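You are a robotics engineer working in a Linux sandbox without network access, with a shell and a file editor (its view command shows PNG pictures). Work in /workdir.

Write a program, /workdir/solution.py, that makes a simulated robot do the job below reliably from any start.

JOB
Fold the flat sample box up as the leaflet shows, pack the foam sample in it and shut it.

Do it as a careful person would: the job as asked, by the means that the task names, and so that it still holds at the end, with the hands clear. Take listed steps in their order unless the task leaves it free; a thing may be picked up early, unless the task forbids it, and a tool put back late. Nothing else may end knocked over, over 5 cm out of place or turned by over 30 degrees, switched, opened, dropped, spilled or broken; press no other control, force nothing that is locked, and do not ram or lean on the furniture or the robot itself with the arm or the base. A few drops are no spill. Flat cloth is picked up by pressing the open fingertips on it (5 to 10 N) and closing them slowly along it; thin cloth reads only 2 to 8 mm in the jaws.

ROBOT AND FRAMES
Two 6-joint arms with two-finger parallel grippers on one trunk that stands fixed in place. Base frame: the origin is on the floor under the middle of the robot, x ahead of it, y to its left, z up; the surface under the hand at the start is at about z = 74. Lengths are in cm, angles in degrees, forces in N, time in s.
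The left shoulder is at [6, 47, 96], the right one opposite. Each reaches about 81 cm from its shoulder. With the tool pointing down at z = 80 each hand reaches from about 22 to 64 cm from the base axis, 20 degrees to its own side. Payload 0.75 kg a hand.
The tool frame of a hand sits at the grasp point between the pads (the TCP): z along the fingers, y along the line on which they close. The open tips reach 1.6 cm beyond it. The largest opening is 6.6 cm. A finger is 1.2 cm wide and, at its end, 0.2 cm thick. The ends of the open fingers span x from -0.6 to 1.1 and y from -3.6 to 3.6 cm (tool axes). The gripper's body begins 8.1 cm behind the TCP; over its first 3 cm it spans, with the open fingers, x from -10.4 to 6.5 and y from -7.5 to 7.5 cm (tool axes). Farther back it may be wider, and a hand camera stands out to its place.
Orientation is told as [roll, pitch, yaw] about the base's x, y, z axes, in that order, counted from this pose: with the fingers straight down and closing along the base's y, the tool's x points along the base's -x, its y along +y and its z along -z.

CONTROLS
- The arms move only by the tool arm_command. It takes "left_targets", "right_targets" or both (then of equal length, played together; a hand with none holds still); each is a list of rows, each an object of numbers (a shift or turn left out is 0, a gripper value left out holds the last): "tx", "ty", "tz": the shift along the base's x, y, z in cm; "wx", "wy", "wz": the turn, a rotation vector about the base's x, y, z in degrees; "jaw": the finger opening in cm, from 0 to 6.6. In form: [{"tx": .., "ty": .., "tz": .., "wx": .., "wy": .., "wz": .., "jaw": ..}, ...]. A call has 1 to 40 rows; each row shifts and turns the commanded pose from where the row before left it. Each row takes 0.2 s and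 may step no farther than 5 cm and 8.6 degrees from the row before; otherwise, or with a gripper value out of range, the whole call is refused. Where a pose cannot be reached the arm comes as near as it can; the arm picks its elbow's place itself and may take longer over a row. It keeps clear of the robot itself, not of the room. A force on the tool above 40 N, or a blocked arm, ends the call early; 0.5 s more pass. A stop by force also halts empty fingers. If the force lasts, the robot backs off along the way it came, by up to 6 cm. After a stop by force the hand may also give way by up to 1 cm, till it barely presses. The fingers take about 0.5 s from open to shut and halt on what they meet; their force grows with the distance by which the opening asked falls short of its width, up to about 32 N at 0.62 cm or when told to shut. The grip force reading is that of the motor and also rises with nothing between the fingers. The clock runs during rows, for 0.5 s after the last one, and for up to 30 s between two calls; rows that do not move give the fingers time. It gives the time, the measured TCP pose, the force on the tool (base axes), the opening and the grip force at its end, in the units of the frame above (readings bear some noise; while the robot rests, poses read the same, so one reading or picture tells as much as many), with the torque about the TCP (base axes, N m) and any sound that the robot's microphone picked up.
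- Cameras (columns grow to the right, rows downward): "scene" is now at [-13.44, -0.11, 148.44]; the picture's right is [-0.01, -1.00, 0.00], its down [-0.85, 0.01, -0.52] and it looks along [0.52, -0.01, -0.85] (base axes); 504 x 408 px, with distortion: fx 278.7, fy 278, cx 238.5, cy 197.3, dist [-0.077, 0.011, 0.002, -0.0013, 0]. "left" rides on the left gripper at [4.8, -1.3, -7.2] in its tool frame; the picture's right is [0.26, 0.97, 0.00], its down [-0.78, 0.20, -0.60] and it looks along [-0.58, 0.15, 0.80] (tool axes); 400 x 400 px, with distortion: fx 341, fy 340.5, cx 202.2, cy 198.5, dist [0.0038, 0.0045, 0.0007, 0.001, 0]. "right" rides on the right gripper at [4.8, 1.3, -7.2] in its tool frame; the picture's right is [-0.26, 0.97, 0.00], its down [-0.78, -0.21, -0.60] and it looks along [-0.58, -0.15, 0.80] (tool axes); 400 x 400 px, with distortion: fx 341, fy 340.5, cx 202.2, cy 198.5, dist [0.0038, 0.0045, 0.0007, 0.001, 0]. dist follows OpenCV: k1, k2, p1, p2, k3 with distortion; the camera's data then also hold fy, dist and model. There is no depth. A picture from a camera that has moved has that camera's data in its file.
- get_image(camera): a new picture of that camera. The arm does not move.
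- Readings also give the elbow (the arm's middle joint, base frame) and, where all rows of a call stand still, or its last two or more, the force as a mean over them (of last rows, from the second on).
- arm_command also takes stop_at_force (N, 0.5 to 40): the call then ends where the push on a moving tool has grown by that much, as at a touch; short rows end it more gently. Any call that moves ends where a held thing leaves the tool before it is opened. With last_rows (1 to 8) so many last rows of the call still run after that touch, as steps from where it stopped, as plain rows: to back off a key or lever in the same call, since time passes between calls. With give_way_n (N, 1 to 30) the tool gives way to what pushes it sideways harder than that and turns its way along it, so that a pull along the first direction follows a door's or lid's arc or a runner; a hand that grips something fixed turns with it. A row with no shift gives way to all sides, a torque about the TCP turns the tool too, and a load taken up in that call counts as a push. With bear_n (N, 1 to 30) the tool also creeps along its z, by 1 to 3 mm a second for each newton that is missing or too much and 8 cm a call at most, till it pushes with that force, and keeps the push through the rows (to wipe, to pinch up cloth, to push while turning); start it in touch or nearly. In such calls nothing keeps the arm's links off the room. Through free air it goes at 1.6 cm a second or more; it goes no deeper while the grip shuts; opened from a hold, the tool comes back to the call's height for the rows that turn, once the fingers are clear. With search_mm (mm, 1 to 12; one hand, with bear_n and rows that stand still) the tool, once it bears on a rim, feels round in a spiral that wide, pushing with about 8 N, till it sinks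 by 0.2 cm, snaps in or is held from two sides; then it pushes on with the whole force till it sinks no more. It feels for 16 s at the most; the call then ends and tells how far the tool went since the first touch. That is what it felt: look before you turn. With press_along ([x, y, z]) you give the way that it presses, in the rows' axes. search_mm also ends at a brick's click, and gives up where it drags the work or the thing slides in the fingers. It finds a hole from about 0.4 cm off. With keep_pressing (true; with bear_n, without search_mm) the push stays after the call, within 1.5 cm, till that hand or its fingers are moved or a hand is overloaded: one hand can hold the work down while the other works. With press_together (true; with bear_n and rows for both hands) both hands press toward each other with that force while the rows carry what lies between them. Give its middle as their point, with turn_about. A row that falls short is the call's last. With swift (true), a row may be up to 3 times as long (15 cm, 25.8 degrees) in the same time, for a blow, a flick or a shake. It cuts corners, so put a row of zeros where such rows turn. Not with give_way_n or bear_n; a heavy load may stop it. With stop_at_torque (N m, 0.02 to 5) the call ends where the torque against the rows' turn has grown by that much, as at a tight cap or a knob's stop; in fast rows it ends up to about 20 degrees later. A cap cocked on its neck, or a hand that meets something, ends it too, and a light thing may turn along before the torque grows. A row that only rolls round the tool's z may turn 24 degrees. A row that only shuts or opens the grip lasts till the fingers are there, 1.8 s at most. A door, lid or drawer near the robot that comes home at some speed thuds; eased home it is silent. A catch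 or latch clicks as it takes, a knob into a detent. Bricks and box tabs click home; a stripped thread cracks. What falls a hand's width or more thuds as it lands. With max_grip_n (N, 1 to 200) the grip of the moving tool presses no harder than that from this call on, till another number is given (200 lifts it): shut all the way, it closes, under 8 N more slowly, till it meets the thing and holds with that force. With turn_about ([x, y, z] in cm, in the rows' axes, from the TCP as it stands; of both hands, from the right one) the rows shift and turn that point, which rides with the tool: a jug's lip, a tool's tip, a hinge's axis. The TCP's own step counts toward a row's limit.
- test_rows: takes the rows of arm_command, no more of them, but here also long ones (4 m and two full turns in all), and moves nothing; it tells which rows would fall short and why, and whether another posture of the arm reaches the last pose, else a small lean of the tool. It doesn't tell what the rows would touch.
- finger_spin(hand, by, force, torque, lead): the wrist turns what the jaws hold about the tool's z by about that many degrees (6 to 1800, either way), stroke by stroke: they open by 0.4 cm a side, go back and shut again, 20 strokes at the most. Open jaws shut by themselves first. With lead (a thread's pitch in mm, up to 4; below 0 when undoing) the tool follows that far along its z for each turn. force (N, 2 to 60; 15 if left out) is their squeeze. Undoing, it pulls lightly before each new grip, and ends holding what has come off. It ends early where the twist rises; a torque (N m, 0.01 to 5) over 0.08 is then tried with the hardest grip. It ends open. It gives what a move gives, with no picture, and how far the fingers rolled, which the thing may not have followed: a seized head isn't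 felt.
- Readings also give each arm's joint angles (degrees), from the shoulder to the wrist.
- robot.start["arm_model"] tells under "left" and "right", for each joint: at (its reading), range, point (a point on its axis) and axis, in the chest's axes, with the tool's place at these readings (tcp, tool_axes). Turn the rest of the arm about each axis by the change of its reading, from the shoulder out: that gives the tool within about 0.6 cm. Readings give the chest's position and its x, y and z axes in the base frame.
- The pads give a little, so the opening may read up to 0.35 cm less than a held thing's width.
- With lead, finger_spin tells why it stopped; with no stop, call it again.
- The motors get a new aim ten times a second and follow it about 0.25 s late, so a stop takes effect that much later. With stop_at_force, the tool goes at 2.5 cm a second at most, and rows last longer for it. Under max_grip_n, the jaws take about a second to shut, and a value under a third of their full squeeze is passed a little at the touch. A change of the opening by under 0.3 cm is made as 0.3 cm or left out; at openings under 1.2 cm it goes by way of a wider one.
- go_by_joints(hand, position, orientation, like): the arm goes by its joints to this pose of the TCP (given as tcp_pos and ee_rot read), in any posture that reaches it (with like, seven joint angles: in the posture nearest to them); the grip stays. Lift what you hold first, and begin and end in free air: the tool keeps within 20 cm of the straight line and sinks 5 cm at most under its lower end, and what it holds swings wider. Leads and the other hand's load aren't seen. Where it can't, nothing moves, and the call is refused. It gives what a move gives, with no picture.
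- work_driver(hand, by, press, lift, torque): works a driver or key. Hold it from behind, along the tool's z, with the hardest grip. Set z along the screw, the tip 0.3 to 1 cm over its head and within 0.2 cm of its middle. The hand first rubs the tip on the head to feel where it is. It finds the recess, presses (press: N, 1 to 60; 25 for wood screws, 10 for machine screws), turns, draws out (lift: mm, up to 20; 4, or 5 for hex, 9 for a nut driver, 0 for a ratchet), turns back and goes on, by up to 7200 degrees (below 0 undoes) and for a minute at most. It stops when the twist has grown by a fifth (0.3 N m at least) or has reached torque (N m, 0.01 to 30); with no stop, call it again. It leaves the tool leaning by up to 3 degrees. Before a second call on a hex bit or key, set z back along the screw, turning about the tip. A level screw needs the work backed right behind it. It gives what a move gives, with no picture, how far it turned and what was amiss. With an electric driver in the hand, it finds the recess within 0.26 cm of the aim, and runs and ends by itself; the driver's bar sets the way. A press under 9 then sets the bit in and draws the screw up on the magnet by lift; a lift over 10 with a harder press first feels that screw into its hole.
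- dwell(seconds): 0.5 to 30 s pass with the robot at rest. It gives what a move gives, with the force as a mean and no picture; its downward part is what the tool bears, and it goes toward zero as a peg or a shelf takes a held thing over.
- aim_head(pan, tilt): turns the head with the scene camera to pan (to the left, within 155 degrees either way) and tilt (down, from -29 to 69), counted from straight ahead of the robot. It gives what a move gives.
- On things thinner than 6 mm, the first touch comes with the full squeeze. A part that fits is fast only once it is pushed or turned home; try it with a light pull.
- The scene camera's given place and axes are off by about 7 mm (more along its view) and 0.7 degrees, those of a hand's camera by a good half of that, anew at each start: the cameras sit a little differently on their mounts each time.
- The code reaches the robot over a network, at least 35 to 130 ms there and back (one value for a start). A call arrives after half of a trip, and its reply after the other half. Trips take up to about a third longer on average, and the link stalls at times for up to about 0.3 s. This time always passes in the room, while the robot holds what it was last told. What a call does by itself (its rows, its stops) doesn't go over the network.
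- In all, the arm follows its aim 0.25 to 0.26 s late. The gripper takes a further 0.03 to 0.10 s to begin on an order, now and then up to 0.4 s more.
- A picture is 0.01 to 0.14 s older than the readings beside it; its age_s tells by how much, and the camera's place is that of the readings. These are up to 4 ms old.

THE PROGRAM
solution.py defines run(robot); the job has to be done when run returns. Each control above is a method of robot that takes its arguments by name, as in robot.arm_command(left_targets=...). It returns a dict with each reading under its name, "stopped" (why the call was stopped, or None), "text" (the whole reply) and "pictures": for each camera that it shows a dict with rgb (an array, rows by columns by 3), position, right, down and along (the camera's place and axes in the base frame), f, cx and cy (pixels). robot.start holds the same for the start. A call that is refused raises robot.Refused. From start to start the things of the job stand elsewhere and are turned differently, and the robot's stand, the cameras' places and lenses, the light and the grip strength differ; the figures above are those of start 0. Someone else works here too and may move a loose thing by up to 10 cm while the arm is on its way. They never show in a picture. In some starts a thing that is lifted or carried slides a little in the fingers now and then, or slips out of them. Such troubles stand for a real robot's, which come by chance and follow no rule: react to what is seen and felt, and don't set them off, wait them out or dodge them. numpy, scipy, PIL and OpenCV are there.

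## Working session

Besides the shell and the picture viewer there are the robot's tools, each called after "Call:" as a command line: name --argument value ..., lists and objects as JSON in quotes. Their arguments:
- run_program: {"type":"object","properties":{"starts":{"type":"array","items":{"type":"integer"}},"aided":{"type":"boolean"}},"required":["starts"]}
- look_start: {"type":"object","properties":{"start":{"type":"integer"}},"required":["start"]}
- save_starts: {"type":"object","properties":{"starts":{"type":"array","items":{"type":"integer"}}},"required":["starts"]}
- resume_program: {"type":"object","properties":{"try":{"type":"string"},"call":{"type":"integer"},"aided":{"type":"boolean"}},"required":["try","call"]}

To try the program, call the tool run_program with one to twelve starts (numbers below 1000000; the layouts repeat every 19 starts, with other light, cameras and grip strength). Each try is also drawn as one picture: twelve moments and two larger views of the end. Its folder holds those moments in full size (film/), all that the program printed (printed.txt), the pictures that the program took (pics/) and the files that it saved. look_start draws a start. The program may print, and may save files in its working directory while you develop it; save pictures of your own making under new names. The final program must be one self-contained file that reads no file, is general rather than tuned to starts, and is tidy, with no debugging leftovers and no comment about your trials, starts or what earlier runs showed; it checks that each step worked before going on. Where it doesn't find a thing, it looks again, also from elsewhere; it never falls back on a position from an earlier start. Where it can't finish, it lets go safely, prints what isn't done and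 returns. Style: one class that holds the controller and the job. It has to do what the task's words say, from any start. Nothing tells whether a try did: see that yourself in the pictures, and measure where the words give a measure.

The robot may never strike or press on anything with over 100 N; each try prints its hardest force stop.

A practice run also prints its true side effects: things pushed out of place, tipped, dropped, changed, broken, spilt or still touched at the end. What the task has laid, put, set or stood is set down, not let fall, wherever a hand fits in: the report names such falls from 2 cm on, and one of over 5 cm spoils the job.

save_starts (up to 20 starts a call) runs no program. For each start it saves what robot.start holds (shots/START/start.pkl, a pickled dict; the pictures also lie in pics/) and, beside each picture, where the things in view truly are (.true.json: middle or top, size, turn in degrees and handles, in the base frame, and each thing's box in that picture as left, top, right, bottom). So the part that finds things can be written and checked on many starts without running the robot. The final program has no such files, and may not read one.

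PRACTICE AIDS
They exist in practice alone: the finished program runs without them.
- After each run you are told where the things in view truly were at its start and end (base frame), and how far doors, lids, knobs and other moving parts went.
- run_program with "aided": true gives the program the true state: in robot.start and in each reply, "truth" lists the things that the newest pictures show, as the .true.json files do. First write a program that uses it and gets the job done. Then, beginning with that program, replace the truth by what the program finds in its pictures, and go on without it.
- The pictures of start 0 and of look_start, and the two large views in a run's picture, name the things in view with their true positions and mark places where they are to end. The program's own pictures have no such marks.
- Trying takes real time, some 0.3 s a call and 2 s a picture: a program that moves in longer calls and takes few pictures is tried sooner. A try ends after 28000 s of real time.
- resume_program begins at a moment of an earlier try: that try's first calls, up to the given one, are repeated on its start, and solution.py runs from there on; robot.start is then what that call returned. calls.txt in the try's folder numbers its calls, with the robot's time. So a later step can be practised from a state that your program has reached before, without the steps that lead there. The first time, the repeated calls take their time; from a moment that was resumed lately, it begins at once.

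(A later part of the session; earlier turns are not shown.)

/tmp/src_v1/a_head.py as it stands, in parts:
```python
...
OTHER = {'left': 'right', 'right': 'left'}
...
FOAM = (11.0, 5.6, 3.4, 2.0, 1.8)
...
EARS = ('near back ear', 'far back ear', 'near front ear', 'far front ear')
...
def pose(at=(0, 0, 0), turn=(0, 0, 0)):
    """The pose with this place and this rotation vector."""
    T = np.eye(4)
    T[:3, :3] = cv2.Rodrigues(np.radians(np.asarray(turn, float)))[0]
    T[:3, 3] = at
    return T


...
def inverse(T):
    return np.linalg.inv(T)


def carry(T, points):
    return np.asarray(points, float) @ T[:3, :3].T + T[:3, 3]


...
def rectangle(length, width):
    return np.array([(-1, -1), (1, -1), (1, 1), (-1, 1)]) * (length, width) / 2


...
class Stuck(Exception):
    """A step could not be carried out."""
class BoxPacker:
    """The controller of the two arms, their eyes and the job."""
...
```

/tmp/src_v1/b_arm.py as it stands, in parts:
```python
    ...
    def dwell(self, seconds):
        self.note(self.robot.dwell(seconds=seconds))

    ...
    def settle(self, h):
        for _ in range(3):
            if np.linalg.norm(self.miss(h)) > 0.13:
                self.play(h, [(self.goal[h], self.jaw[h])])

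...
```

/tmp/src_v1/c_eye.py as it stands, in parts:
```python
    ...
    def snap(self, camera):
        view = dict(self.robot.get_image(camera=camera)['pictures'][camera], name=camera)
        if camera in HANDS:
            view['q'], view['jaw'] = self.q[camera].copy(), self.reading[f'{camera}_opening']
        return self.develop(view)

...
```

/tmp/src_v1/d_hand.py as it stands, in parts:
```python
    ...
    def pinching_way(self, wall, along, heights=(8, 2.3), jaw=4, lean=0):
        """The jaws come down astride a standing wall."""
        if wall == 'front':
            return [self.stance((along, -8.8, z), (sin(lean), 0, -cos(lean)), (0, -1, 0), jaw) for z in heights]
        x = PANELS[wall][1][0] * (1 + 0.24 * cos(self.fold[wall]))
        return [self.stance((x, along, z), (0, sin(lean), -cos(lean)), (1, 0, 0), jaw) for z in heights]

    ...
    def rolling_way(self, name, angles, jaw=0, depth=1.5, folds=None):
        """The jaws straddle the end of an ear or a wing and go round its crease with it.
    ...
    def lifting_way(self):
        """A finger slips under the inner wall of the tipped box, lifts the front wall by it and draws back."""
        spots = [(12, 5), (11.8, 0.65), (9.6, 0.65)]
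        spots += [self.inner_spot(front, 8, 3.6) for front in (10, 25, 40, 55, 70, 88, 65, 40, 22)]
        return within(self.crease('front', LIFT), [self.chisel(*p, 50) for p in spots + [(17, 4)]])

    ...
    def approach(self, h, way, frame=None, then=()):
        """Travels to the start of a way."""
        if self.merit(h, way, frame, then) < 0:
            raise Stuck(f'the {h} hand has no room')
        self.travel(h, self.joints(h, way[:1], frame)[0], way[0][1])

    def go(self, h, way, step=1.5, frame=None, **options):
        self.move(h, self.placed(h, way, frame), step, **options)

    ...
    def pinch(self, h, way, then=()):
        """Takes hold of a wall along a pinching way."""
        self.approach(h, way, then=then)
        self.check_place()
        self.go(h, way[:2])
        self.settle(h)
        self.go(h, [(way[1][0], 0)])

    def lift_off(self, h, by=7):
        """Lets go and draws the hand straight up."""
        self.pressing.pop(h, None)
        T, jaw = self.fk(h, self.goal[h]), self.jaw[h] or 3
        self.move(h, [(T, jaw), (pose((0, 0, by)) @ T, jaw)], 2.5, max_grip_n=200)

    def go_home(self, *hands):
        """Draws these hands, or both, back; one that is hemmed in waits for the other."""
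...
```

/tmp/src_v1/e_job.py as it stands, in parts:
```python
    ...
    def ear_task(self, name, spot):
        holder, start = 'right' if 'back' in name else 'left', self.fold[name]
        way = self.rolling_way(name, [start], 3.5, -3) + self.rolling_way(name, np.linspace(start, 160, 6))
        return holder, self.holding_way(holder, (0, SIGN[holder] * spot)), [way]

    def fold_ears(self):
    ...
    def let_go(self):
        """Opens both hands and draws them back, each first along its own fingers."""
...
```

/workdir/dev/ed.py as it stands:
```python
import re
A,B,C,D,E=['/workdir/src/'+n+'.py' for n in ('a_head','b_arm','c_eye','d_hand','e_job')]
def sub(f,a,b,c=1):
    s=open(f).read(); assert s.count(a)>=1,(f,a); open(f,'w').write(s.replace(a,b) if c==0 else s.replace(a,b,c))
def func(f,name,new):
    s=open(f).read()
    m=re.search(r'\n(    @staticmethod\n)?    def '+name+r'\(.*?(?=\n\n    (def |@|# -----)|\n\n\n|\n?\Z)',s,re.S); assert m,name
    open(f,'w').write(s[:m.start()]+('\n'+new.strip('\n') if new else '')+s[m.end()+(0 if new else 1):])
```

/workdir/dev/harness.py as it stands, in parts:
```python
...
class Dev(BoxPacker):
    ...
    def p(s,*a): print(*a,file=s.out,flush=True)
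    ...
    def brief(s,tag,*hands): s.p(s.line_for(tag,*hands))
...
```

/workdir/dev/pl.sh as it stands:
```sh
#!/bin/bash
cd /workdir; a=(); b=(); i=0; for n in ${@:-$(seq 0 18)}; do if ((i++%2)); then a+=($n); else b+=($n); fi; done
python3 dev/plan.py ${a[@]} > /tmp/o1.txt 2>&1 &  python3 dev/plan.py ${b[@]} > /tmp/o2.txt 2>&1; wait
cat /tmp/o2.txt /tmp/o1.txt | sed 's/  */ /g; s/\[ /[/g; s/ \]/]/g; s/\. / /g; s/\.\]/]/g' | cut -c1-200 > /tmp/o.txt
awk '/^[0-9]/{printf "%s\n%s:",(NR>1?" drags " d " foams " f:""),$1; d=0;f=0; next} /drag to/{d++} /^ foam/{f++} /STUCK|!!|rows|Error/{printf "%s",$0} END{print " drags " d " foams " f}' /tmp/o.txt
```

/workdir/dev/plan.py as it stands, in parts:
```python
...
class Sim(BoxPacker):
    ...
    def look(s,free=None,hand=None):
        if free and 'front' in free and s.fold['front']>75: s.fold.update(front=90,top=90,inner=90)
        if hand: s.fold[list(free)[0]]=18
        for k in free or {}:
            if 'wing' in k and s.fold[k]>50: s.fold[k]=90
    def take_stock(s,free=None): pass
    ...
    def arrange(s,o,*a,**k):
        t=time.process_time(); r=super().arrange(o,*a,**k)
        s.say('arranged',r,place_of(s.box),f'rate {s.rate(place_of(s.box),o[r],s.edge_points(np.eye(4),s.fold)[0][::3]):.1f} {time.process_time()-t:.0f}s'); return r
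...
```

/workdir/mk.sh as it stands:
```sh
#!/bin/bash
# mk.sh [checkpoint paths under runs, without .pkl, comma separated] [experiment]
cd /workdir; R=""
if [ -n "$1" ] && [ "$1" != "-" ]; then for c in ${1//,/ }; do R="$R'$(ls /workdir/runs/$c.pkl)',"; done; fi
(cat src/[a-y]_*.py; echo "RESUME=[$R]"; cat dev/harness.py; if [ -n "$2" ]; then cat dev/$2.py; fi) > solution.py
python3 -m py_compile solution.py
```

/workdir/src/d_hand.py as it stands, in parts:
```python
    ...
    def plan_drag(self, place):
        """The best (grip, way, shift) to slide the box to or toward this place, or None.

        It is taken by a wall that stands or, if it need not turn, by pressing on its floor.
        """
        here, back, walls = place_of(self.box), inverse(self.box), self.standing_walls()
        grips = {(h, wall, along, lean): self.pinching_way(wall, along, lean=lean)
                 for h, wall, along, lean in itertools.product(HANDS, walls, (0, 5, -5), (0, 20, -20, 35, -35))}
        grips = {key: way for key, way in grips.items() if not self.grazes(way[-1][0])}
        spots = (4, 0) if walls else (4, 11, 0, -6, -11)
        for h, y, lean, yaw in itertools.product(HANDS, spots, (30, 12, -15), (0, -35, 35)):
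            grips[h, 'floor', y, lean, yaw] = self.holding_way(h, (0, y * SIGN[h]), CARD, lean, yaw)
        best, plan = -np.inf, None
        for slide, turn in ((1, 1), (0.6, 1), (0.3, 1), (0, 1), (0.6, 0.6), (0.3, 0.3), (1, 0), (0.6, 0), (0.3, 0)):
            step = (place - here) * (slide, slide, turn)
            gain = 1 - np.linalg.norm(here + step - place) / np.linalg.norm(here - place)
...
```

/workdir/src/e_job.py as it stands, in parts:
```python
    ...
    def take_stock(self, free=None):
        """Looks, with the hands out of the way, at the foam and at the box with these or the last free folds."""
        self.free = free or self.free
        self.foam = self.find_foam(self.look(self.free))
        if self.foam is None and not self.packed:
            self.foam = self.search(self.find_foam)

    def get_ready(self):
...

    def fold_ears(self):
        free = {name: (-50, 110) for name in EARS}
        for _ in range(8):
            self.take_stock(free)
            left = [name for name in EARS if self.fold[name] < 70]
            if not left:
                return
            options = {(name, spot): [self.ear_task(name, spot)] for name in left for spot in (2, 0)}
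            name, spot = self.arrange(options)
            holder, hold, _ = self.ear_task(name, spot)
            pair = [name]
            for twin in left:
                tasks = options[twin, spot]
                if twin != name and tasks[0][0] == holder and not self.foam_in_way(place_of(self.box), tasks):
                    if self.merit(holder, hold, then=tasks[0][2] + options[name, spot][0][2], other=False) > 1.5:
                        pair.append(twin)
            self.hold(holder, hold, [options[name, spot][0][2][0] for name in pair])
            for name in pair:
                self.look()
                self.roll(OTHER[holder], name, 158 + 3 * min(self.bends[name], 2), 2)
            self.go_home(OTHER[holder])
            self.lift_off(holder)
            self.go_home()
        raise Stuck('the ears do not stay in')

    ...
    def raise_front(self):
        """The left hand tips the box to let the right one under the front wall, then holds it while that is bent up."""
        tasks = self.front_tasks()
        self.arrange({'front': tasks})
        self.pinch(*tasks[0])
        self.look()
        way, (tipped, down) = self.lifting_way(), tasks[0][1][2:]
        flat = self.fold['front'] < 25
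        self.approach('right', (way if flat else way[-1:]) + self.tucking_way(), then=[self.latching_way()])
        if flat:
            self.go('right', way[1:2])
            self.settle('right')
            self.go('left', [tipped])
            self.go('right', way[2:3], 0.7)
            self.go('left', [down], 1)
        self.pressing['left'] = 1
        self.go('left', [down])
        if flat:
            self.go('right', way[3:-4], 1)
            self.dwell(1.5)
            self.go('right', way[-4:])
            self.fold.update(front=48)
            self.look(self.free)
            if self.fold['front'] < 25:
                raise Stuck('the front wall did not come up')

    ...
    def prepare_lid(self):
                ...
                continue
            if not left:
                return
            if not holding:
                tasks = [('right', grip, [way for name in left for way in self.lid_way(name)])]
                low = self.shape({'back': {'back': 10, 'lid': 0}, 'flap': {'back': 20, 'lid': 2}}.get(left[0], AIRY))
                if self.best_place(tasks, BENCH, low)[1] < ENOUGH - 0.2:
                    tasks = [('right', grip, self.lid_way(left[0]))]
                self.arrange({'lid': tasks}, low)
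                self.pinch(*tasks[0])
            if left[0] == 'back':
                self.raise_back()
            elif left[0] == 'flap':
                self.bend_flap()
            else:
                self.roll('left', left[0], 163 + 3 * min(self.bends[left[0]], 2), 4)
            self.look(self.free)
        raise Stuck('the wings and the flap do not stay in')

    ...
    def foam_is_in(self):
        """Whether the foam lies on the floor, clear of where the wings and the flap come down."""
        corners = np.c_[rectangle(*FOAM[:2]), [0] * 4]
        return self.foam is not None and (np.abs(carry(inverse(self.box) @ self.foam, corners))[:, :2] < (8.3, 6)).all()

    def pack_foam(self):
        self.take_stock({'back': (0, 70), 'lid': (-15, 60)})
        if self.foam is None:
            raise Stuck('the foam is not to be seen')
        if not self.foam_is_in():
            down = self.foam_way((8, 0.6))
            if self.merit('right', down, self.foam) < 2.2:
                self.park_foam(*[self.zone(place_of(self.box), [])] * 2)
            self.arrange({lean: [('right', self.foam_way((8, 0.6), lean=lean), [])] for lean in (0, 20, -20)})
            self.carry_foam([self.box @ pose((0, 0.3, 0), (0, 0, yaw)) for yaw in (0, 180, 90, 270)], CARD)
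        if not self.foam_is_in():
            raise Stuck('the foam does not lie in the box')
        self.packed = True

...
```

```bash
cd /workdir && cat > /tmp/e11.py <<'EOF'
exec(open('/workdir/dev/ed.py').read())
sub(D, """        grips = {(h, wall, along, lean): self.pinching_way(wall, along, lean=lean)
""", """        # Leaning fingers are set off along the wall, to keep them as far from its corner as upright ones.
        grips = {(h, wall, along, lean): self.pinching_way(wall, along + lean / 22, lean=lean)
""")
sub(E, """    def fold_ears(self):
        free = {name: (-50, 110) for name in EARS}
        for _ in range(8):
            self.take_stock(free)
            left = [name for name in EARS if self.fold[name] < 70]
            if not left:
                return
""", """    def fold_ears(self, ears=EARS):
        \"\"\"Bends in those of these ears that stand out, and tells whether any did.\"\"\"
        free = self.free
        for rounds in range(8):
            self.take_stock({name: (-50, 110) for name in ears})
            left = [name for name in ears if self.fold[name] < 80]
            if not left:
                self.free = free
                return rounds > 0
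""")
sub(E, """        self.arrange({'front': tasks})
        self.pinch(*tasks[0])
        self.look()
        way, (tipped, down) = self.lifting_way(), tasks[0][1][2:]
        flat = self.fold['front'] < 25
""", """        self.arrange({'front': tasks})
        flat = self.fold['front'] < 25
        if flat and self.fold_ears():
            self.arrange({'front': tasks})
        self.pinch(*tasks[0])
        self.look()
        way, (tipped, down) = self.lifting_way(), tasks[0][1][2:]
""")
sub(E, """                self.arrange({'lid': tasks}, low)
                self.pinch(*tasks[0])
""", """                self.arrange({'lid': tasks}, low)
                if self.fold['back'] < 15 and self.fold_ears(EARS[:2]):
                    continue
                self.pinch(*tasks[0])
""")
sub(E, """            self.look(self.free)
        raise Stuck('the wings and the flap do not stay in')""", """            self.look(self.free)
            if self.fold['back'] < 15 and left[0] == 'back':
                raise Stuck('the back wall does not come up')
        raise Stuck('the wings and the flap do not stay in')""")
sub(E, """        corners = np.c_[rectangle(*FOAM[:2]), [0] * 4]
        return self.foam is not None and (np.abs(carry(inverse(self.box) @ self.foam, corners))[:, :2] < (8.3, 6)).all()
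""", """        if self.foam is None:
            return False
        corners = carry(inverse(self.box) @ self.foam, np.c_[rectangle(*FOAM[:2]), [0] * 4])
        return (np.abs(corners[:, :2] - (0, 0.7)) < (8.3, 6.8)).all()
""")
sub(E, "pose((0, 0.3, 0), (0, 0, yaw))", "pose((0, 0.6, 0), (0, 0, yaw))")
EOF
python3 /tmp/e11.py && cat dev/plan.py | head -70 && time dev/pl.sh
```

```text
exec(open('/workdir/dev/pics.py').read())
import time
TB=[(44.5,8,0),(53,18,2),(47.5,16,0),(43,14,0),(53.5,4.5,0),(45,27,-1),(43.5,22,0),(46.5,25,3),(43,24.5,42.5),(50.5,12.5,-1),(48.5,25.5,0),(55.5,24.5,-1)]
def setup(n,cls=BoxPacker):
    class R: start=pickle.load(open(f'/workdir/shots/{n}/start.pkl','rb'))
    b=cls(R)
    for h in HANDS: b.goal[h]=b.home(h)
    b.box,L,b.foam=truths(n)
    v=b.develop(dict(R.start['pictures']['scene'],name='scene'))
    t,l=b.find_table(v)
    b.table=level(TB[n]) if n<12 else t
    b.leaflet=L if L is not None else (l if l is not None else b.table@level((8,5,0))@pose((0,0,-TABLE)))
    return b
class Sim(BoxPacker):
    """No robot: motions only check their ways."""
    notes=None
    def say(s,*a): print('   ',*a)
    def play(s,h,steps,**o):
        q=np.array([p for p,_ in steps]); lw=s.leeway(h,q); rm=min(s.room(h,p,j) for p,j in steps)
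        if lw<1 or rm<0.5:
            import inspect
            s.say('!!',h,f'leeway {lw:.0f} room {rm:.1f}',[f.function+':'+str(f.lineno) for f in inspect.stack(0)[1:6] if f.function not in('move','go')])
        s.goal[h],s.jaw[h]=steps[-1]; s.q[h]=s.goal[h]; s.rows=getattr(s,'rows',0)+len(steps)
        s.reading=dict(s.reading); s.reading[h+'_opening']=4 if o.get('max_grip_n')==4 or h in s.carrying else .6
    def dwell(s,t): s.clicks=2
    def look(s,free=None,hand=None):
        if free and 'front' in free and s.fold['front']>75: s.fold.update(front=90,top=90,inner=90)
        if hand: s.fold[list(free)[0]]=18
        for k in free or {}:
            if 'wing' in k and s.fold[k]>50: s.fold[k]=90
    def take_stock(s,free=None): pass
    def snap(s,c): return None
    def find_foam(s,v): return None
    def foam_stayed(s): return True
    def fit_foam(s,v,f): return f
    def drag(s,place,*a,**k):
        super().drag(place,*a,**k); s.say('drag to',place,'got',place_of(s.box))
    def carry_foam(s,t,*a,**k):
        f=s.foam; super().carry_foam(t,*a,**k); s.say('foam',place_of(f),'->',place_of(s.foam))
    def arrange(s,o,*a,**k):
        t=time.process_time(); r=super().arrange(o,*a,**k)
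        s.say('arranged',r,place_of(s.box),f'rate {s.rate(place_of(s.box),o[r],s.edge_points(np.eye(4),s.fold)[0][::3]):.1f} {time.process_time()-t:.0f}s'); return r
    def let_go(s):
        import traceback; s.say(traceback.format_exc()[-500:]); raise SystemExit
if __name__=='__main__':
  for n in map(int,sys.argv[1:]):
    b=setup(n,Sim); print(n,place_of(b.box),'table',place_of(b.table),'leaflet',place_of(b.leaflet),'foam',place_of(b.foam),flush=True)
    try:
        for st in (b.raise_sides,b.fold_ears,b.fold_front,b.prepare_lid,b.pack_foam,b.shut_lid): st()
        print('    rows',b.rows)
    except Stuck as e:
        import traceback; print('    STUCK',st.__name__,e,[f'{f.name}:{f.lineno}' for f in traceback.extract_tb(e.__traceback__)])

0: rows 3016 drags 9 foams 2
2: rows 2722 drags 4 foams 2
4: rows 2566 drags 4 foams 2
6: rows 2982 drags 7 foams 3
8: rows 3412 drags 10 foams 4
10: rows 2627 drags 4 foams 2
12: rows 3098 drags 8 foams 2
14: rows 2660 drags 6 foams 2
16: rows 2875 drags 7 foams 2
18: rows 2651 drags 5 foams 2
1: rows 2727 drags 5 foams 2
3: rows 3365 drags 10 foams 4
5: rows 3334 drags 9 foams 4
7: rows 2512 drags 4 foams 2
9: rows 2798 drags 6 foams 2
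11: rows 2849 drags 6 foams 2
13: rows 2742 drags 5 foams 2
15: rows 2733 drags 6 foams 2
17: !! left leeway 24 room 0.4 ['roll:1242', 'prepare_lid:1800', '<module>:49'] rows 2534 drags 4 foams 2
real	2m10.067s
user	4m0.720s
sys	0m0.559s
```

```bash
cd /workdir && awk '/^[0-9]/{p=($1==0||$1==17||$1==8)} p' /tmp/o.txt | cut -c1-110
```

```text
0 [31.4 1.5 -12] table [44.5 8 0] leaflet [52.2 9.1 -2] foam [34.4 -22.8 118]
 foam [34.4 -22.8 118] -> [29 -35 135]
 arranged ('right', -4.5, 5) [31.4 1.5 -12] rate 3.0 1s
 drag to [37.5 -3.8 11] got [35.1 -1.7 11]
 drag to [37.5 -3.8 11] got [37.5 -3.8 11]
 arranged ('left', 4, 20, 14, 12) [37.5 -3.8 11] rate 3.5 5s
 drag to [38.8 -12.5 23] got [38.7 -12.5 23]
 arranged ('right', -4.5, 5) [38.7 -12.5 23] rate 3.2 1s
 drag to [35 1.5 3] got [36.5 -4.1 3]
 arranged ('near front ear', 2) [36.5 -4.1 3] rate 2.5 1s
 arranged ('near back ear', 2) [36.5 -4.1 3] rate 2.2 0s
 drag to [35 1.5 3] got [35 1.5 3]
 arranged ('far back ear', 2) [35 1.5 3] rate 3.5 1s
 drag to [33.1 1.8 0] got [33.1 1.8 0]
 arranged ('far front ear', 2) [33.1 1.8 0] rate 3.5 1s
 drag to [36.9 1.8 2] got [35.4 1.8 2]
 drag to [36.9 1.8 2] got [36.9 1.7 2]
 arranged front [36.9 1.7 2] rate 2.1 2s
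 arranged lid [36.9 1.7 2] rate 3.5 0s
 drag to [36.2 6.8 15] got [36.2 6.8 15]
 arranged lid [36.2 6.8 15] rate 2.9 1s
 arranged 20 [36.2 6.8 15] rate 2.9 0s
 foam [29 -35 135] -> [36.1 7.3 15]
 arranged shut [36.2 6.8 15] rate 2.7 0s
 rows 3016
8 [35.4 11.3 61] table [43 24.5 42.5] leaflet [54.3 26.7 46] foam [56.3 -8.9 170]
 foam [56.3 -8.9 170] -> [59 -26 135]
 drag to [32.5 0 61] got [32.5 0 61]
 arranged ('left', 4.5, 5) [32.5 0 61] rate 2.1 3s
 drag to [40.6 -7 -4] got [34.9 -2.1 -4]
 drag to [40.6 -7 -4] got [40.6 -7 -4]
 arranged ('right', 4, 20, 0, 12) [40.6 -7 -4] rate 2.7 5s
 drag to [41.9 0 15] got [41 -4.9 15]
 foam [59 -26 135] -> [59 -29 135]
 drag to [41.9 0 15] got [41.9 -0 15]
 arranged ('left', 4.5, 5) [41.9 -0 15] rate 2.2 5s
 arranged ('near front ear', 2) [41.9 -0 15] rate 2.5 0s
 arranged ('far back ear', 2) [41.9 -0 15] rate 2.2 0s
 drag to [35.6 0 4] got [35.6 0 4]
 arranged ('far front ear', 2) [35.6 0 4] rate 3.4 1s
 foam [59 -29 135] -> [59 -26 90]
 drag to [40.6 0 11] got [40.6 0 11]
 arranged front [40.6 0 11] rate 2.1 3s
 drag to [41.3 0 19] got [41.3 0 19]
 arranged lid [41.3 0 19] rate 2.9 1s
 drag to [40 0 33] got [40 0 33]
 arranged lid [40 0 33] rate 3.5 1s
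 drag to [36.2 6.5 11] got [36.2 6.5 11]
 arranged lid [36.2 6.5 11] rate 3.5 1s
 arranged 20 [36.2 6.5 11] rate 2.8 0s
 foam [59 -26 90] -> [36.1 7.1 11]
 arranged shut [36.2 6.5 11] rate 2.7 0s
 rows 3412
17 [35.8 1.5 15] table [49 12 0.5] leaflet [55.8 15.8 5] foam [33.1 -18.4 -139]
 foam [33.1 -18.4 -139] -> [59 -26 -90]
 arranged ('left', 4.5, 5) [35.8 1.5 15] rate 3.3 1s
 arranged ('left', 4, 20, 0, 12) [35.8 1.5 15] rate 2.4 0s
 drag to [41.2 1.5 11] got [41.2 1.5 11]
 arranged ('right', -4.5, 5) [41.2 1.5 11] rate 3.5 1s
 arranged ('far back ear', 2) [41.2 1.5 11] rate 2.7 0s
 arranged ('near front ear', 2) [41.2 1.5 11] rate 2.5 0s
 drag to [36.2 0 0] got [36.2 0 0]
 arranged ('far front ear', 2) [36.2 0 0] rate 3.5 1s
 arranged front [36.2 0 0] rate 1.7 1s
 drag to [29.4 -0.8 -8] got [29.4 -0.7 -8]
 arranged lid [29.4 -0.7 -8] rate 2.2 2s
 !! left leeway 24 room 0.4 ['roll:1242', 'prepare_lid:1800', '<module>:49']
 arranged 0 [29.4 -0.7 -8] rate 2.6 0s
 foam [59 -26 -90] -> [29.5 -0.2 -8]
 drag to [36.2 1.8 4] got [36.2 1.8 4]
 arranged shut [36.2 1.8 4] rate 2.7 1s
 rows 2534
```

```bash
cd /workdir && cat > dev/sab.py <<'EOF'
def bend_out(s,name,to):
    s.p(' SABOTAGE',name,to)
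    s.take_stock({name:(-50,110)})
    options={spot:[s.ear_task(name,spot)] for spot in (2,0)}
    holder,hold,then=options[s.arrange(options)][0]; h=OTHER[holder]
    s.hold(holder,hold,then)
    s.approach(h,s.rolling_way(name,[90],3.5,-3)+s.rolling_way(name,[90,60,to]))
    s.go(h,s.rolling_way(name,[90],3.5)); s.settle(h); s.go(h,s.rolling_way(name,[90]))
    s.go(h,s.rolling_way(name,np.linspace(90,to,10))); s.dwell(2)
    r=(90+to)/2+5
    s.go(h,s.rolling_way(name,[to,r])+s.rolling_way(name,[r],3.5)+s.rolling_way(name,[r],3.5,-3))
    s.go_home(h); s.lift_off(holder); s.go_home(); s.snap('scene'); s.brief('sabotaged')
def sab(step,ears):
    inner=getattr(Dev,step)
    def f(s):
        if step not in s.tries:
            k=int(abs(s.robot.start['right_tcp_pos'][0])*100)
            try: bend_out(s,ears[k%2],(5,45)[k//2%2])
            except Stuck as e: s.p('sabotage failed',e); s.let_go()
        inner(s)
    setattr(Dev,step,f)
def fe(s,*a):
    if a or 'fold_front' in s.tries: return BoxPacker.fold_ears(s,*a)
    return _fe(s)
_fe=Dev.fold_ears; Dev.fold_ears=fe
sab('fold_front',EARS[2:]); sab('prepare_lid',EARS[:2])
EOF
./mk.sh - sab
```

```text
(no output)
```

Call:
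run_program --starts '[211,207,79,65,62,57]' --aided true

```text
start 211: the program ran to its end; ended at 1656 s after 727 calls; force stops 2, the hardest at 45 N; side effects: none; picture: runs/089_start211/film.png
truly, at the start (base frame, cm): flat sample box middle [30.5, 9.8, 74.1], turned 8.0 degrees; foam sample middle [43.5, -16.6, 75.7], turned -27.0 degrees; flat sample box inside top [30.5, 9.9, 74.2], turned 8.0 degrees; flat sample box inner wall middle [32.8, -7.2, 74.1], turned to -0.0 degrees (shut 90.0, open 0.0); flat sample box wall top middle [32.5, -4.4, 74.1], turned to -0.0 degrees (shut 90.0, open 0.0); flat sample box front wall middle [32.1, -1.6, 74.1], turned to -0.0 degrees (shut 90.0, open 0.0); flat sample box right back ear middle [41.0, 22.9, 74.1], turned to 0.0 degrees (shut 90.0, open 0.0); flat sample box back wall middle [28.9, 21.3, 74.1], turned to -0.0 degrees (shut 90.0, open 0.0); flat sample box right side middle [42.6, 11.5, 74.1], turned to 0.0 degrees (shut 90.0, open 0.0); flat sample box right front ear middle [44.1, -0.1, 74.1], turned to -0.0 degrees (shut 90.0, open 0.0); flat sample box right lid wing middle [38.6, 34.3, 74.1], turned to 0.0 degrees (shut 90.0, open 0.0); flat sample box lid middle [27.4, 32.4, 74.1], turned to 0.0 degrees (shut 90.0, open 0.0); leaflet for the sample box middle [63.7, 19.7, 87.3], turned -93.0 degrees; flat sample box lid flap middle [25.9, 43.1, 74.1], turned to 0.0 degrees (shut 90.0, open 0.0)
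truly, at the end (base frame, cm): flat sample box middle [36.6, -1.9, 74.1], turned -3.0 degrees; flat sample box wall top middle [36.2, -10.6, 79.3], turned to 88.3 degrees (shut 90.0, open 0.0); flat sample box front wall middle [36.2, -10.8, 76.7], turned to 89.5 degrees (shut 90.0, open 0.0); flat sample box inner wall middle [36.2, -10.3, 76.8], turned to 90.9 degrees (shut 90.0, open 0.0); flat sample box right front ear middle [42.9, -10.9, 76.7], turned to 89.6 degrees (shut 90.0, open 0.0); leaflet for the sample box middle [63.7, 19.7, 87.3], turned -93.0 degrees
truly, parts that move: flat sample box inner wall turns from 90 (shut) to 0 (open) degrees: -0 at the start, -0.9 to 106.8 on the way, 90.9 at the end; flat sample box wall top turns from 90 (shut) to 0 (open) degrees: -0 at the start, -0 to 102.4 on the way, 88.3 at the end; flat sample box front wall turns from 90 (shut) to 0 (open) degrees: -0 at the start, -0.1 to 90.5 on the way, 89.5 at the end; flat sample box right back ear turns from 90 (shut) to 0 (open) degrees: 0 at the start, -27.7 to 155.4 on the way, 90 at the end; flat sample box back wall turns from 90 (shut) to 0 (open) degrees: -0 at the start, -7.3 to 76.8 on the way, 76.8 at the end; flat sample box right side turns from 90 (shut) to 0 (open) degrees: 0 at the start, 0 to 149.8 on the way, 89.1 at the end; flat sample box right front ear turns from 90 (shut) to 0 (open) degrees: -0 at the start, -27.7 to 155 on the way, 89.6 at the end; flat sample box right lid wing turns from 90 (shut) to 0 (open) degrees: 0 at the start, -12 to 0.6 on the way, -3 at the end
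While raising the sides: the far side does not come up.
While raising the sides: the far side does not come up.
While folding the front wall: the front wall did not come up.
While bending the back wall, wings and flap: the back wall does not come up.
While shutting the lid: the lid does not stay shut.
While shutting the lid: the lid does not stay shut.
While shutting the lid: a move ended early: stopped in row 1 (left hand): the force on the tool passed its limit at 40 N (the readings are from after the stop); the commanded pose is now the measured one.
While shutting the lid: a move ended early: stopped in row 1 (left hand): the force on the tool passed its limit at 45 N (the readings are from after the stop); the commanded pose is now the measured one.

start 207: the program ran to its end; ended at 1457 s after 659 calls; force stops 0; side effects: none; picture: runs/089_start207/film.png
truly, at the start (base frame, cm): flat sample box middle [35.8, 1.5, 74.1], turned 15.0 degrees; foam sample middle [33.1, -18.4, 75.9], turned -139.0 degrees; flat sample box inside top [35.8, 1.7, 74.2], turned 15.0 degrees; flat sample box back wall middle [32.8, 12.7, 74.1], turned to 0.0 degrees (shut 90.0, open 0.0); flat sample box right back ear middle [44.5, 15.8, 74.1], turned to -0.0 degrees (shut 90.0, open 0.0); flat sample box right side middle [47.6, 4.8, 74.1], turned to -0.0 degrees (shut 90.0, open 0.0); flat sample box left back ear middle [21.0, 9.4, 74.1], turned to 0.0 degrees (shut 90.0, open 0.0); flat sample box lid middle [29.8, 23.5, 74.1], turned to -0.0 degrees (shut 90.0, open 0.0); flat sample box left side middle [24.0, -1.7, 74.1], turned to 0.0 degrees (shut 90.0, open 0.0); flat sample box inner wall middle [40.4, -15.0, 74.1], turned to -0.0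 degrees (shut 90.0, open 0.0); flat sample box right lid wing middle [40.6, 26.9, 74.1], turned to 0.0 degrees (shut 90.0, open 0.0); flat sample box wall top middle [39.6, -12.4, 74.1], turned to -0.0 degrees (shut 90.0, open 0.0); flat sample box front wall middle [38.9, -9.6, 74.1], turned to 0.0 degrees (shut 90.0, open 0.0); flat sample box left front ear middle [27.2, -12.9, 74.1], turned to 0.0 degrees (shut 90.0, open 0.0); flat sample box right front ear middle [50.6, -6.5, 74.1], turned to 0.0 degrees (shut 90.0, open 0.0); leaflet for the sample box middle [65.4, 16.6, 87.3], turned -85.0 degrees
truly, at the end (base frame, cm): flat sample box middle [32.3, -5.0, 74.1], turned -1.0 degrees; flat sample box wall top middle [32.1, -13.7, 79.3], turned to 91.5 degrees (shut 90.0, open 0.0); flat sample box front wall middle [32.1, -14.0, 76.7], turned to 89.5 degrees (shut 90.0, open 0.0); flat sample box inner wall middle [32.1, -13.5, 76.7], turned to 87.7 degrees (shut 90.0, open 0.0); flat sample box right front ear middle [38.8, -13.9, 76.7], turned to 89.6 degrees (shut 90.0, open 0.0); flat sample box lid middle [32.3, -4.4, 79.0], turned to 94.2 degrees (shut 90.0, open 0.0)
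truly, parts that move: flat sample box back wall turns from 90 (shut) to 0 (open) degrees: 0 at the start, -6.9 to 90.4 on the way, 87.8 at the end; flat sample box right back ear turns from 90 (shut) to 0 (open) degrees: -0 at the start, -15 to 156.6 on the way, 89.5 at the end; flat sample box right side turns from 90 (shut) to 0 (open) degrees: -0 at the start, -0 to 145.1 on the way, 89.5 at the end; flat sample box left back ear turns from 90 (shut) to 0 (open) degrees: 0 at the start, -24.4 to 157.4 on the way, 89 at the end; flat sample box lid turns from 90 (shut) to 0 (open) degrees: -0 at the start, -5.1 to 94.3 on the way, 94.2 at the end; flat sample box left side turns from 90 (shut) to 0 (open) degrees: 0 at the start, 0 to 147.9 on the way, 89.5 at the end; flat sample box inner wall turns from 90 (shut) to 0 (open) degrees: -0 at the start, -0 to 107 on the way, 87.7 at the end; flat sample box right lid wing turns from 90 (shut) to 0 (open) degrees: 0 at the start, -0.8 to 151.8 on the way, 88.7 at the end
While raising the sides: the far side does not come up.
While raising the sides: the far side does not come up.
The box is folded, packed and shut.

start 79: the program ran to its end; ended at 1754 s after 769 calls; force stops 0; side effects: none; picture: runs/089_start79/film.png
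truly, at the start (base frame, cm): flat sample box middle [32.1, 6.4, 74.1], turned 14.0 degrees; foam sample middle [33.4, -19.2, 75.7], turned -160.0 degrees; flat sample box inside top [32.1, 6.5, 74.2], turned 14.0 degrees; flat sample box right back ear middle [41.2, 20.4, 74.1], turned to 0.0 degrees (shut 90.0, open 0.0); flat sample box right side middle [44.0, 9.2, 74.1], turned to 0.0 degrees (shut 90.0, open 0.0); flat sample box back wall middle [29.4, 17.6, 74.1], turned to -0.0 degrees (shut 90.0, open 0.0); leaflet for the sample box middle [59.8, 8.3, 87.3], turned -92.0 degrees; flat sample box right lid wing middle [37.6, 31.5, 74.1], turned to 0.0 degrees (shut 90.0, open 0.0); flat sample box lid middle [26.7, 28.5, 74.1], turned to 0.0 degrees (shut 90.0, open 0.0); flat sample box right front ear middle [46.7, -2.1, 74.1], turned to -0.0 degrees (shut 90.0, open 0.0); flat sample box front wall middle [34.8, -4.9, 74.1], turned to -0.0 degrees (shut 90.0, open 0.0); flat sample box left side middle [20.2, 3.5, 74.1], turned to 0.0 degrees (shut 90.0, open 0.0); flat sample box wall top middle [35.5, -7.6, 74.1], turned to -0.0 degrees (shut 90.0, open 0.0); flat sample box left front ear middle [23.0, -7.8, 74.1], turned to -0.0 degrees (shut 90.0, open 0.0); flat sample box inner wall middle [36.1, -10.3, 74.1], turned to -0.0 degrees (shut 90.0, open 0.0); flat sample box lid flap middle [24.2, 39.0, 74.1], turned to 0.0 degrees (shut 90.0, open 0.0)
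truly, at the end (base frame, cm): flat sample box middle [35.0, 0.4, 74.1], turned -2.0 degrees; flat sample box wall top middle [34.7, -8.3, 79.3], turned to 94.3 degrees (shut 90.0, open 0.0); flat sample box back wall middle [35.3, 9.5, 76.7], turned to 87.8 degrees (shut 90.0, open 0.0); flat sample box inner wall middle [34.7, -8.0, 76.7], turned to 84.9 degrees (shut 90.0, open 0.0); flat sample box lid flap middle [34.7, -7.7, 76.5], turned to 85.7 degrees (shut 90.0, open 0.0); leaflet for the sample box middle [58.4, 14.4, 87.3], turned -100.0 degrees; flat sample box right back ear middle [42.1, 8.9, 76.7], turned to 89.5 degrees (shut 90.0, open 0.0)
truly, parts that move: flat sample box right back ear turns from 90 (shut) to 0 (open) degrees: 0 at the start, -29.2 to 158.1 on the way, 89.5 at the end; flat sample box right side turns from 90 (shut) to 0 (open) degrees: 0 at the start, 0 to 150.6 on the way, 89.6 at the end; flat sample box back wall turns from 90 (shut) to 0 (open) degrees: -0 at the start, -7.2 to 90.6 on the way, 87.8 at the end; flat sample box right lid wing turns from 90 (shut) to 0 (open) degrees: 0 at the start, 0 to 153.3 on the way, 89.7 at the end; flat sample box lid turns from 90 (shut) to 0 (open) degrees: 0 at the start, -5.2 to 94.2 on the way, 94.2 at the end; flat sample box right front ear turns from 90 (shut) to 0 (open) degrees: -0 at the start, -29.2 to 159.5 on the way, 93.5 at the end; flat sample box front wall turns from 90 (shut) to 0 (open) degrees: -0 at the start, -0 to 90.5 on the way, 89.9 at the end; flat sample box left side turns from 90 (shut) to 0 (open) degrees: 0 at the start, 0 to 150.7 on the way, 89.6 at the end
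While shutting the lid: the lid does not stay shut.
The box is folded, packed and shut.

start 65: the program ran to its end; ended at 1556 s after 868 calls; force stops 1, the hardest at 40 N; side effects: none; picture: runs/089_start65/film.png
truly, at the start (base frame, cm): flat sample box middle [35.4, 11.3, 74.1], turned 61.0 degrees; foam sample middle [56.3, -8.9, 75.7], turned 170.0 degrees; flat sample box inside top [35.3, 11.3, 74.2], turned 61.0 degrees; flat sample box left front ear middle [39.6, -5.0, 74.1], turned to -0.0 degrees (shut 90.0, open 0.0); flat sample box left side middle [29.4, 0.6, 74.1], turned to 0.0 degrees (shut 90.0, open 0.0); flat sample box front wall middle [45.5, 5.6, 74.1], turned to -0.0 degrees (shut 90.0, open 0.0); flat sample box wall top middle [48.0, 4.3, 74.1], turned to -0.0 degrees (shut 90.0, open 0.0); flat sample box inner wall middle [50.4, 2.9, 74.1], turned to -0.0 degrees (shut 90.0, open 0.0); leaflet for the sample box middle [61.0, 33.6, 87.3], turned -44.0 degrees; flat sample box right side middle [41.3, 21.9, 74.1], turned to 0.0 degrees (shut 90.0, open 0.0); flat sample box right back ear middle [31.3, 27.5, 74.1], turned to 0.0 degrees (shut 90.0, open 0.0); flat sample box back wall middle [25.3, 16.9, 74.1], turned to -0.0 degrees (shut 90.0, open 0.0); flat sample box right front ear middle [51.5, 16.2, 74.1], turned to -0.0 degrees (shut 90.0, open 0.0); flat sample box right lid wing middle [20.7, 32.4, 74.1], turned to 0.0 degrees (shut 90.0, open 0.0); flat sample box lid middle [15.5, 22.3, 74.1], turned to 0.0 degrees (shut 90.0, open 0.0)
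truly, at the end (base frame, cm): flat sample box middle [40.7, 1.6, 74.1], turned 3.0 degrees; foam sample middle [57.8, -36.2, 75.7], turned 133.0 degrees; flat sample box inside top [40.7, 1.8, 74.2], turned 3.0 degrees; flat sample box lid flap middle [39.2, 30.1, 85.7], turned to 65.0 degrees (shut 90.0, open 0.0); flat sample box left lid wing middle [30.4, 21.8, 80.9], turned to 90.9 degrees (shut 90.0, open 0.0); flat sample box lid middle [39.6, 23.1, 79.0], turned to 27.9 degrees (shut 90.0, open 0.0); flat sample box right lid wing middle [48.9, 22.8, 80.9], turned to 88.7 degrees (shut 90.0, open 0.0); leaflet for the sample box middle [61.0, 33.6, 87.3], turned -44.0 degrees; flat sample box back wall middle [40.1, 13.2, 74.3], turned to 3.8 degrees (shut 90.0, open 0.0); flat sample box wall top middle [41.2, -7.1, 79.3], turned to 88.1 degrees (shut 90.0, open 0.0); flat sample box right back ear middle [47.1, 10.7, 76.7], turned to 91.0 degrees (shut 90.0, open 0.0); flat sample box front wall middle [41.2, -7.3, 76.7], turned to 89.5 degrees (shut 90.0, open 0.0); flat sample box inner wall middle [41.2, -6.8, 76.8], turned to 91.1 degrees (shut 90.0, open 0.0)
truly, parts that move: flat sample box left front ear turns from 90 (shut) to 0 (open) degrees: -0 at the start, -1.4 to 154.3 on the way, 89.6 at the end; flat sample box left side turns from 90 (shut) to 0 (open) degrees: 0 at the start, 0 to 134.6 on the way, 89.4 at the end; flat sample box front wall turns from 90 (shut) to 0 (open) degrees: -0 at the start, -0 to 90.6 on the way, 89.5 at the end; flat sample box wall top turns from 90 (shut) to 0 (open) degrees: -0 at the start, -0.2 to 102.4 on the way, 88.1 at the end; flat sample box inner wall turns from 90 (shut) to 0 (open) degrees: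 -0 at the start, -0.1 to 107.5 on the way, 91.1 at the end; flat sample box right side turns from 90 (shut) to 0 (open) degrees: 0 at the start, 0 to 143.4 on the way, 89.4 at the end; flat sample box right back ear turns from 90 (shut) to 0 (open) degrees: 0 at the start, -11.5 to 156 on the way, 91 at the end; flat sample box back wall turns from 90 (shut) to 0 (open) degrees: -0 at the start, -8.2 to 72.1 on the way, 3.8 at the end
While packing the foam: the foam is not to be seen.
While packing the foam: the foam has slipped from the jaws.
While packing the foam: the foam does not lie in the box.
While packing the foam: the foam does not lie in the box.

start 62: the program ran to its end; ended at 1588 s after 686 calls; force stops 0; side effects: none; picture: runs/089_start62/film.png
truly, at the start (base frame, cm): flat sample box middle [32.0, 28.4, 74.1], turned -6.0 degrees; foam sample middle [38.2, -4.1, 75.7], turned 107.0 degrees; flat sample box inside top [32.0, 28.6, 74.2], turned -6.0 degrees; flat sample box inner wall middle [30.3, 11.3, 74.1], turned to -0.0 degrees (shut 90.0, open 0.0); flat sample box wall top middle [30.6, 14.1, 74.1], turned to -0.0 degrees (shut 90.0, open 0.0); flat sample box front wall middle [30.9, 16.9, 74.1], turned to -0.0 degrees (shut 90.0, open 0.0); flat sample box right front ear middle [43.0, 15.6, 74.1], turned to -0.0 degrees (shut 90.0, open 0.0); flat sample box back wall middle [33.2, 40.0, 74.1], turned to -0.0 degrees (shut 90.0, open 0.0); flat sample box left side middle [19.9, 29.7, 74.1], turned to 0.0 degrees (shut 90.0, open 0.0); flat sample box left back ear middle [21.1, 41.1, 74.1], turned to 0.0 degrees (shut 90.0, open 0.0); flat sample box right side middle [44.2, 27.2, 74.1], turned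 to 0.0 degrees (shut 90.0, open 0.0); flat sample box right back ear middle [45.3, 38.7, 74.1], turned to 0.0 degrees (shut 90.0, open 0.0); flat sample box lid middle [34.3, 51.1, 74.1], turned to 0.0 degrees (shut 90.0, open 0.0); flat sample box left lid wing middle [23.1, 52.6, 74.1], turned to 0.0 degrees (shut 90.0, open 0.0); flat sample box right lid wing middle [45.6, 50.4, 74.1], turned to 0.0 degrees (shut 90.0, open 0.0); leaflet for the sample box middle [61.3, 31.2, 87.3], turned -95.0 degrees
truly, at the end (base frame, cm): flat sample box middle [36.1, 0.8, 74.1], turned 5.0 degrees; foam sample middle [35.5, 1.5, 75.9], turned -176.0 degrees; flat sample box inside top [36.1, 0.9, 74.2], turned 5.0 degrees; leaflet for the sample box middle [61.3, 31.2, 87.3], turned -95.0 degrees; yellow t-shirt middle [25.9, -68.9, 77.5], its own corners (two of the hem, then the upper outer ends) [[17.9, -68.4, 74.2], [25.6, -66.5, 74.1], [27.7, -78.9, 74.1], [19.9, -61.7, 74.3]], the middle of its top edge [35.2, -74.1, 74.2], 18% lying open; flat sample box wall top middle [36.8, -7.9, 79.3], turned to 92.0 degrees (shut 90.0, open 0.0); flat sample box back wall middle [35.3, 9.8, 76.7], turned to 87.8 degrees (shut 90.0, open 0.0); flat sample box left back ear middle [28.6, 8.9, 76.7], turned to 89.5 degrees (shut 90.0, open 0.0); flat sample box left front ear middle [30.2, -8.5, 76.7], turned to 89.6 degrees (shut 90.0, open 0.0); flat sample box right back ear middle [42.2, 10.1, 76.7], turned to 89.5 degrees (shut 90.0, open 0.0); flat sample box front wall middle [36.8, -8.2, 76.7], turned to 89.5 degrees (shut 90.0, open 0.0); flat sample box inner wall middle [36.8, -7.7, 76.7], turned to 87.2 degrees (shut 90.0, open 0.0); flat sample box right front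 ear middle [43.5, -7.4, 76.7], turned to 89.6 degrees (shut 90.0, open 0.0)
truly, parts that move: flat sample box inner wall turns from 90 (shut) to 0 (open) degrees: -0 at the start, -0 to 106.2 on the way, 87.2 at the end; flat sample box wall top turns from 90 (shut) to 0 (open) degrees: -0 at the start, -0 to 102.5 on the way, 92 at the end; flat sample box front wall turns from 90 (shut) to 0 (open) degrees: -0 at the start, -0 to 90.5 on the way, 89.5 at the end; flat sample box right front ear turns from 90 (shut) to 0 (open) degrees: -0 at the start, -19 to 157.1 on the way, 89.6 at the end; flat sample box back wall turns from 90 (shut) to 0 (open) degrees: -0 at the start, -2.7 to 90.4 on the way, 87.8 at the end; flat sample box left side turns from 90 (shut) to 0 (open) degrees: 0 at the start, 0 to 149.9 on the way, 89.5 at the end; flat sample box left back ear turns from 90 (shut) to 0 (open) degrees: 0 at the start, -27.7 to 157.6 on the way, 89.5 at the end; flat sample box right side turns from 90 (shut) to 0 (open) degrees: 0 at the start, 0 to 146.2 on the way, 89.5 at the end
The box is folded, packed and shut.

start 57: the program ran to its end; ended at 1391 s after 604 calls; force stops 0; side effects: none; picture: runs/089_start57/film.png
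truly, at the start (base frame, cm): flat sample box middle [31.4, 1.5, 74.1], turned -12.0 degrees; foam sample middle [34.4, -22.8, 75.8], turned 118.0 degrees; flat sample box inside top [31.5, 1.6, 74.2], turned -12.0 degrees; flat sample box back wall middle [33.8, 12.8, 74.1], turned to -0.0 degrees (shut 90.0, open 0.0); flat sample box right back ear middle [45.7, 10.2, 74.1], turned to 0.0 degrees (shut 90.0, open 0.0); flat sample box left back ear middle [21.9, 15.2, 74.1], turned to 0.0 degrees (shut 90.0, open 0.0); flat sample box right side middle [43.4, -1.0, 74.1], turned to 0.0 degrees (shut 90.0, open 0.0); flat sample box lid middle [36.1, 23.8, 74.1], turned to 0.0 degrees (shut 90.0, open 0.0); flat sample box left side middle [19.5, 4.0, 74.1], turned to 0.0 degrees (shut 90.0, open 0.0); flat sample box right lid wing middle [47.2, 21.8, 74.1], turned to 0.0 degrees (shut 90.0, open 0.0); flat sample box left lid wing middle [25.1, 26.4, 74.1], turned to 0.0 degrees (shut 90.0, open 0.0); flat sample box front wall middle [29.1, -9.9, 74.1], turned to -0.0 degrees (shut 90.0, open 0.0); leaflet for the sample box middle [61.8, 8.8, 87.3], turned -92.0 degrees; flat sample box wall top middle [28.5, -12.6, 74.1], turned to -0.0 degrees (shut 90.0, open 0.0); flat sample box right front ear middle [41.0, -12.4, 74.1], turned to -0.0 degrees (shut 90.0, open 0.0); flat sample box inner wall middle [27.9, -15.4, 74.1], turned to -0.0 degrees (shut 90.0, open 0.0)
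truly, at the end (base frame, cm): flat sample box middle [37.1, -6.5, 74.1], turned -5.0 degrees; flat sample box wall top middle [36.4, -15.3, 79.3], turned to 95.2 degrees (shut 90.0, open 0.0); flat sample box inner wall middle [36.5, -15.0, 76.7], turned to 84.0 degrees (shut 90.0, open 0.0); flat sample box lid flap middle [36.5, -14.6, 76.5], turned to 85.6 degrees (shut 90.0, open 0.0); flat sample box lid middle [37.2, -6.0, 79.0], turned to 94.2 degrees (shut 90.0, open 0.0); flat sample box left side middle [27.6, -5.8, 76.7], turned to 89.7 degrees (shut 90.0, open 0.0); flat sample box left lid wing middle [27.9, -5.5, 76.9], turned to 90.0 degrees (shut 90.0, open 0.0)
truly, parts that move: flat sample box back wall turns from 90 (shut) to 0 (open) degrees: -0 at the start, -7.6 to 90.5 on the way, 87.8 at the end; flat sample box right back ear turns from 90 (shut) to 0 (open) degrees: 0 at the start, -19 to 154 on the way, 89.5 at the end; flat sample box left back ear turns from 90 (shut) to 0 (open) degrees: 0 at the start, -23.6 to 155.7 on the way, 89.5 at the end; flat sample box right side turns from 90 (shut) to 0 (open) degrees: 0 at the start, 0 to 146.2 on the way, 89.7 at the end; flat sample box lid turns from 90 (shut) to 0 (open) degrees: 0 at the start, -5.6 to 94.3 on the way, 94.2 at the end; flat sample box left side turns from 90 (shut) to 0 (open) degrees: 0 at the start, 0 to 147.7 on the way, 89.7 at the end; flat sample box right lid wing turns from 90 (shut) to 0 (open) degrees: 0 at the start, 0 to 151.8 on the way, 88.7 at the end; flat sample box left lid wing turns from 90 (shut) to 0 (open) degrees: 0 at the start, 0 to 154.9 on the way, 90 at the end
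While folding the front wall: the foam has moved.
While shutting the lid: the box does not look as it should.
The box is folded, packed and shut.
```

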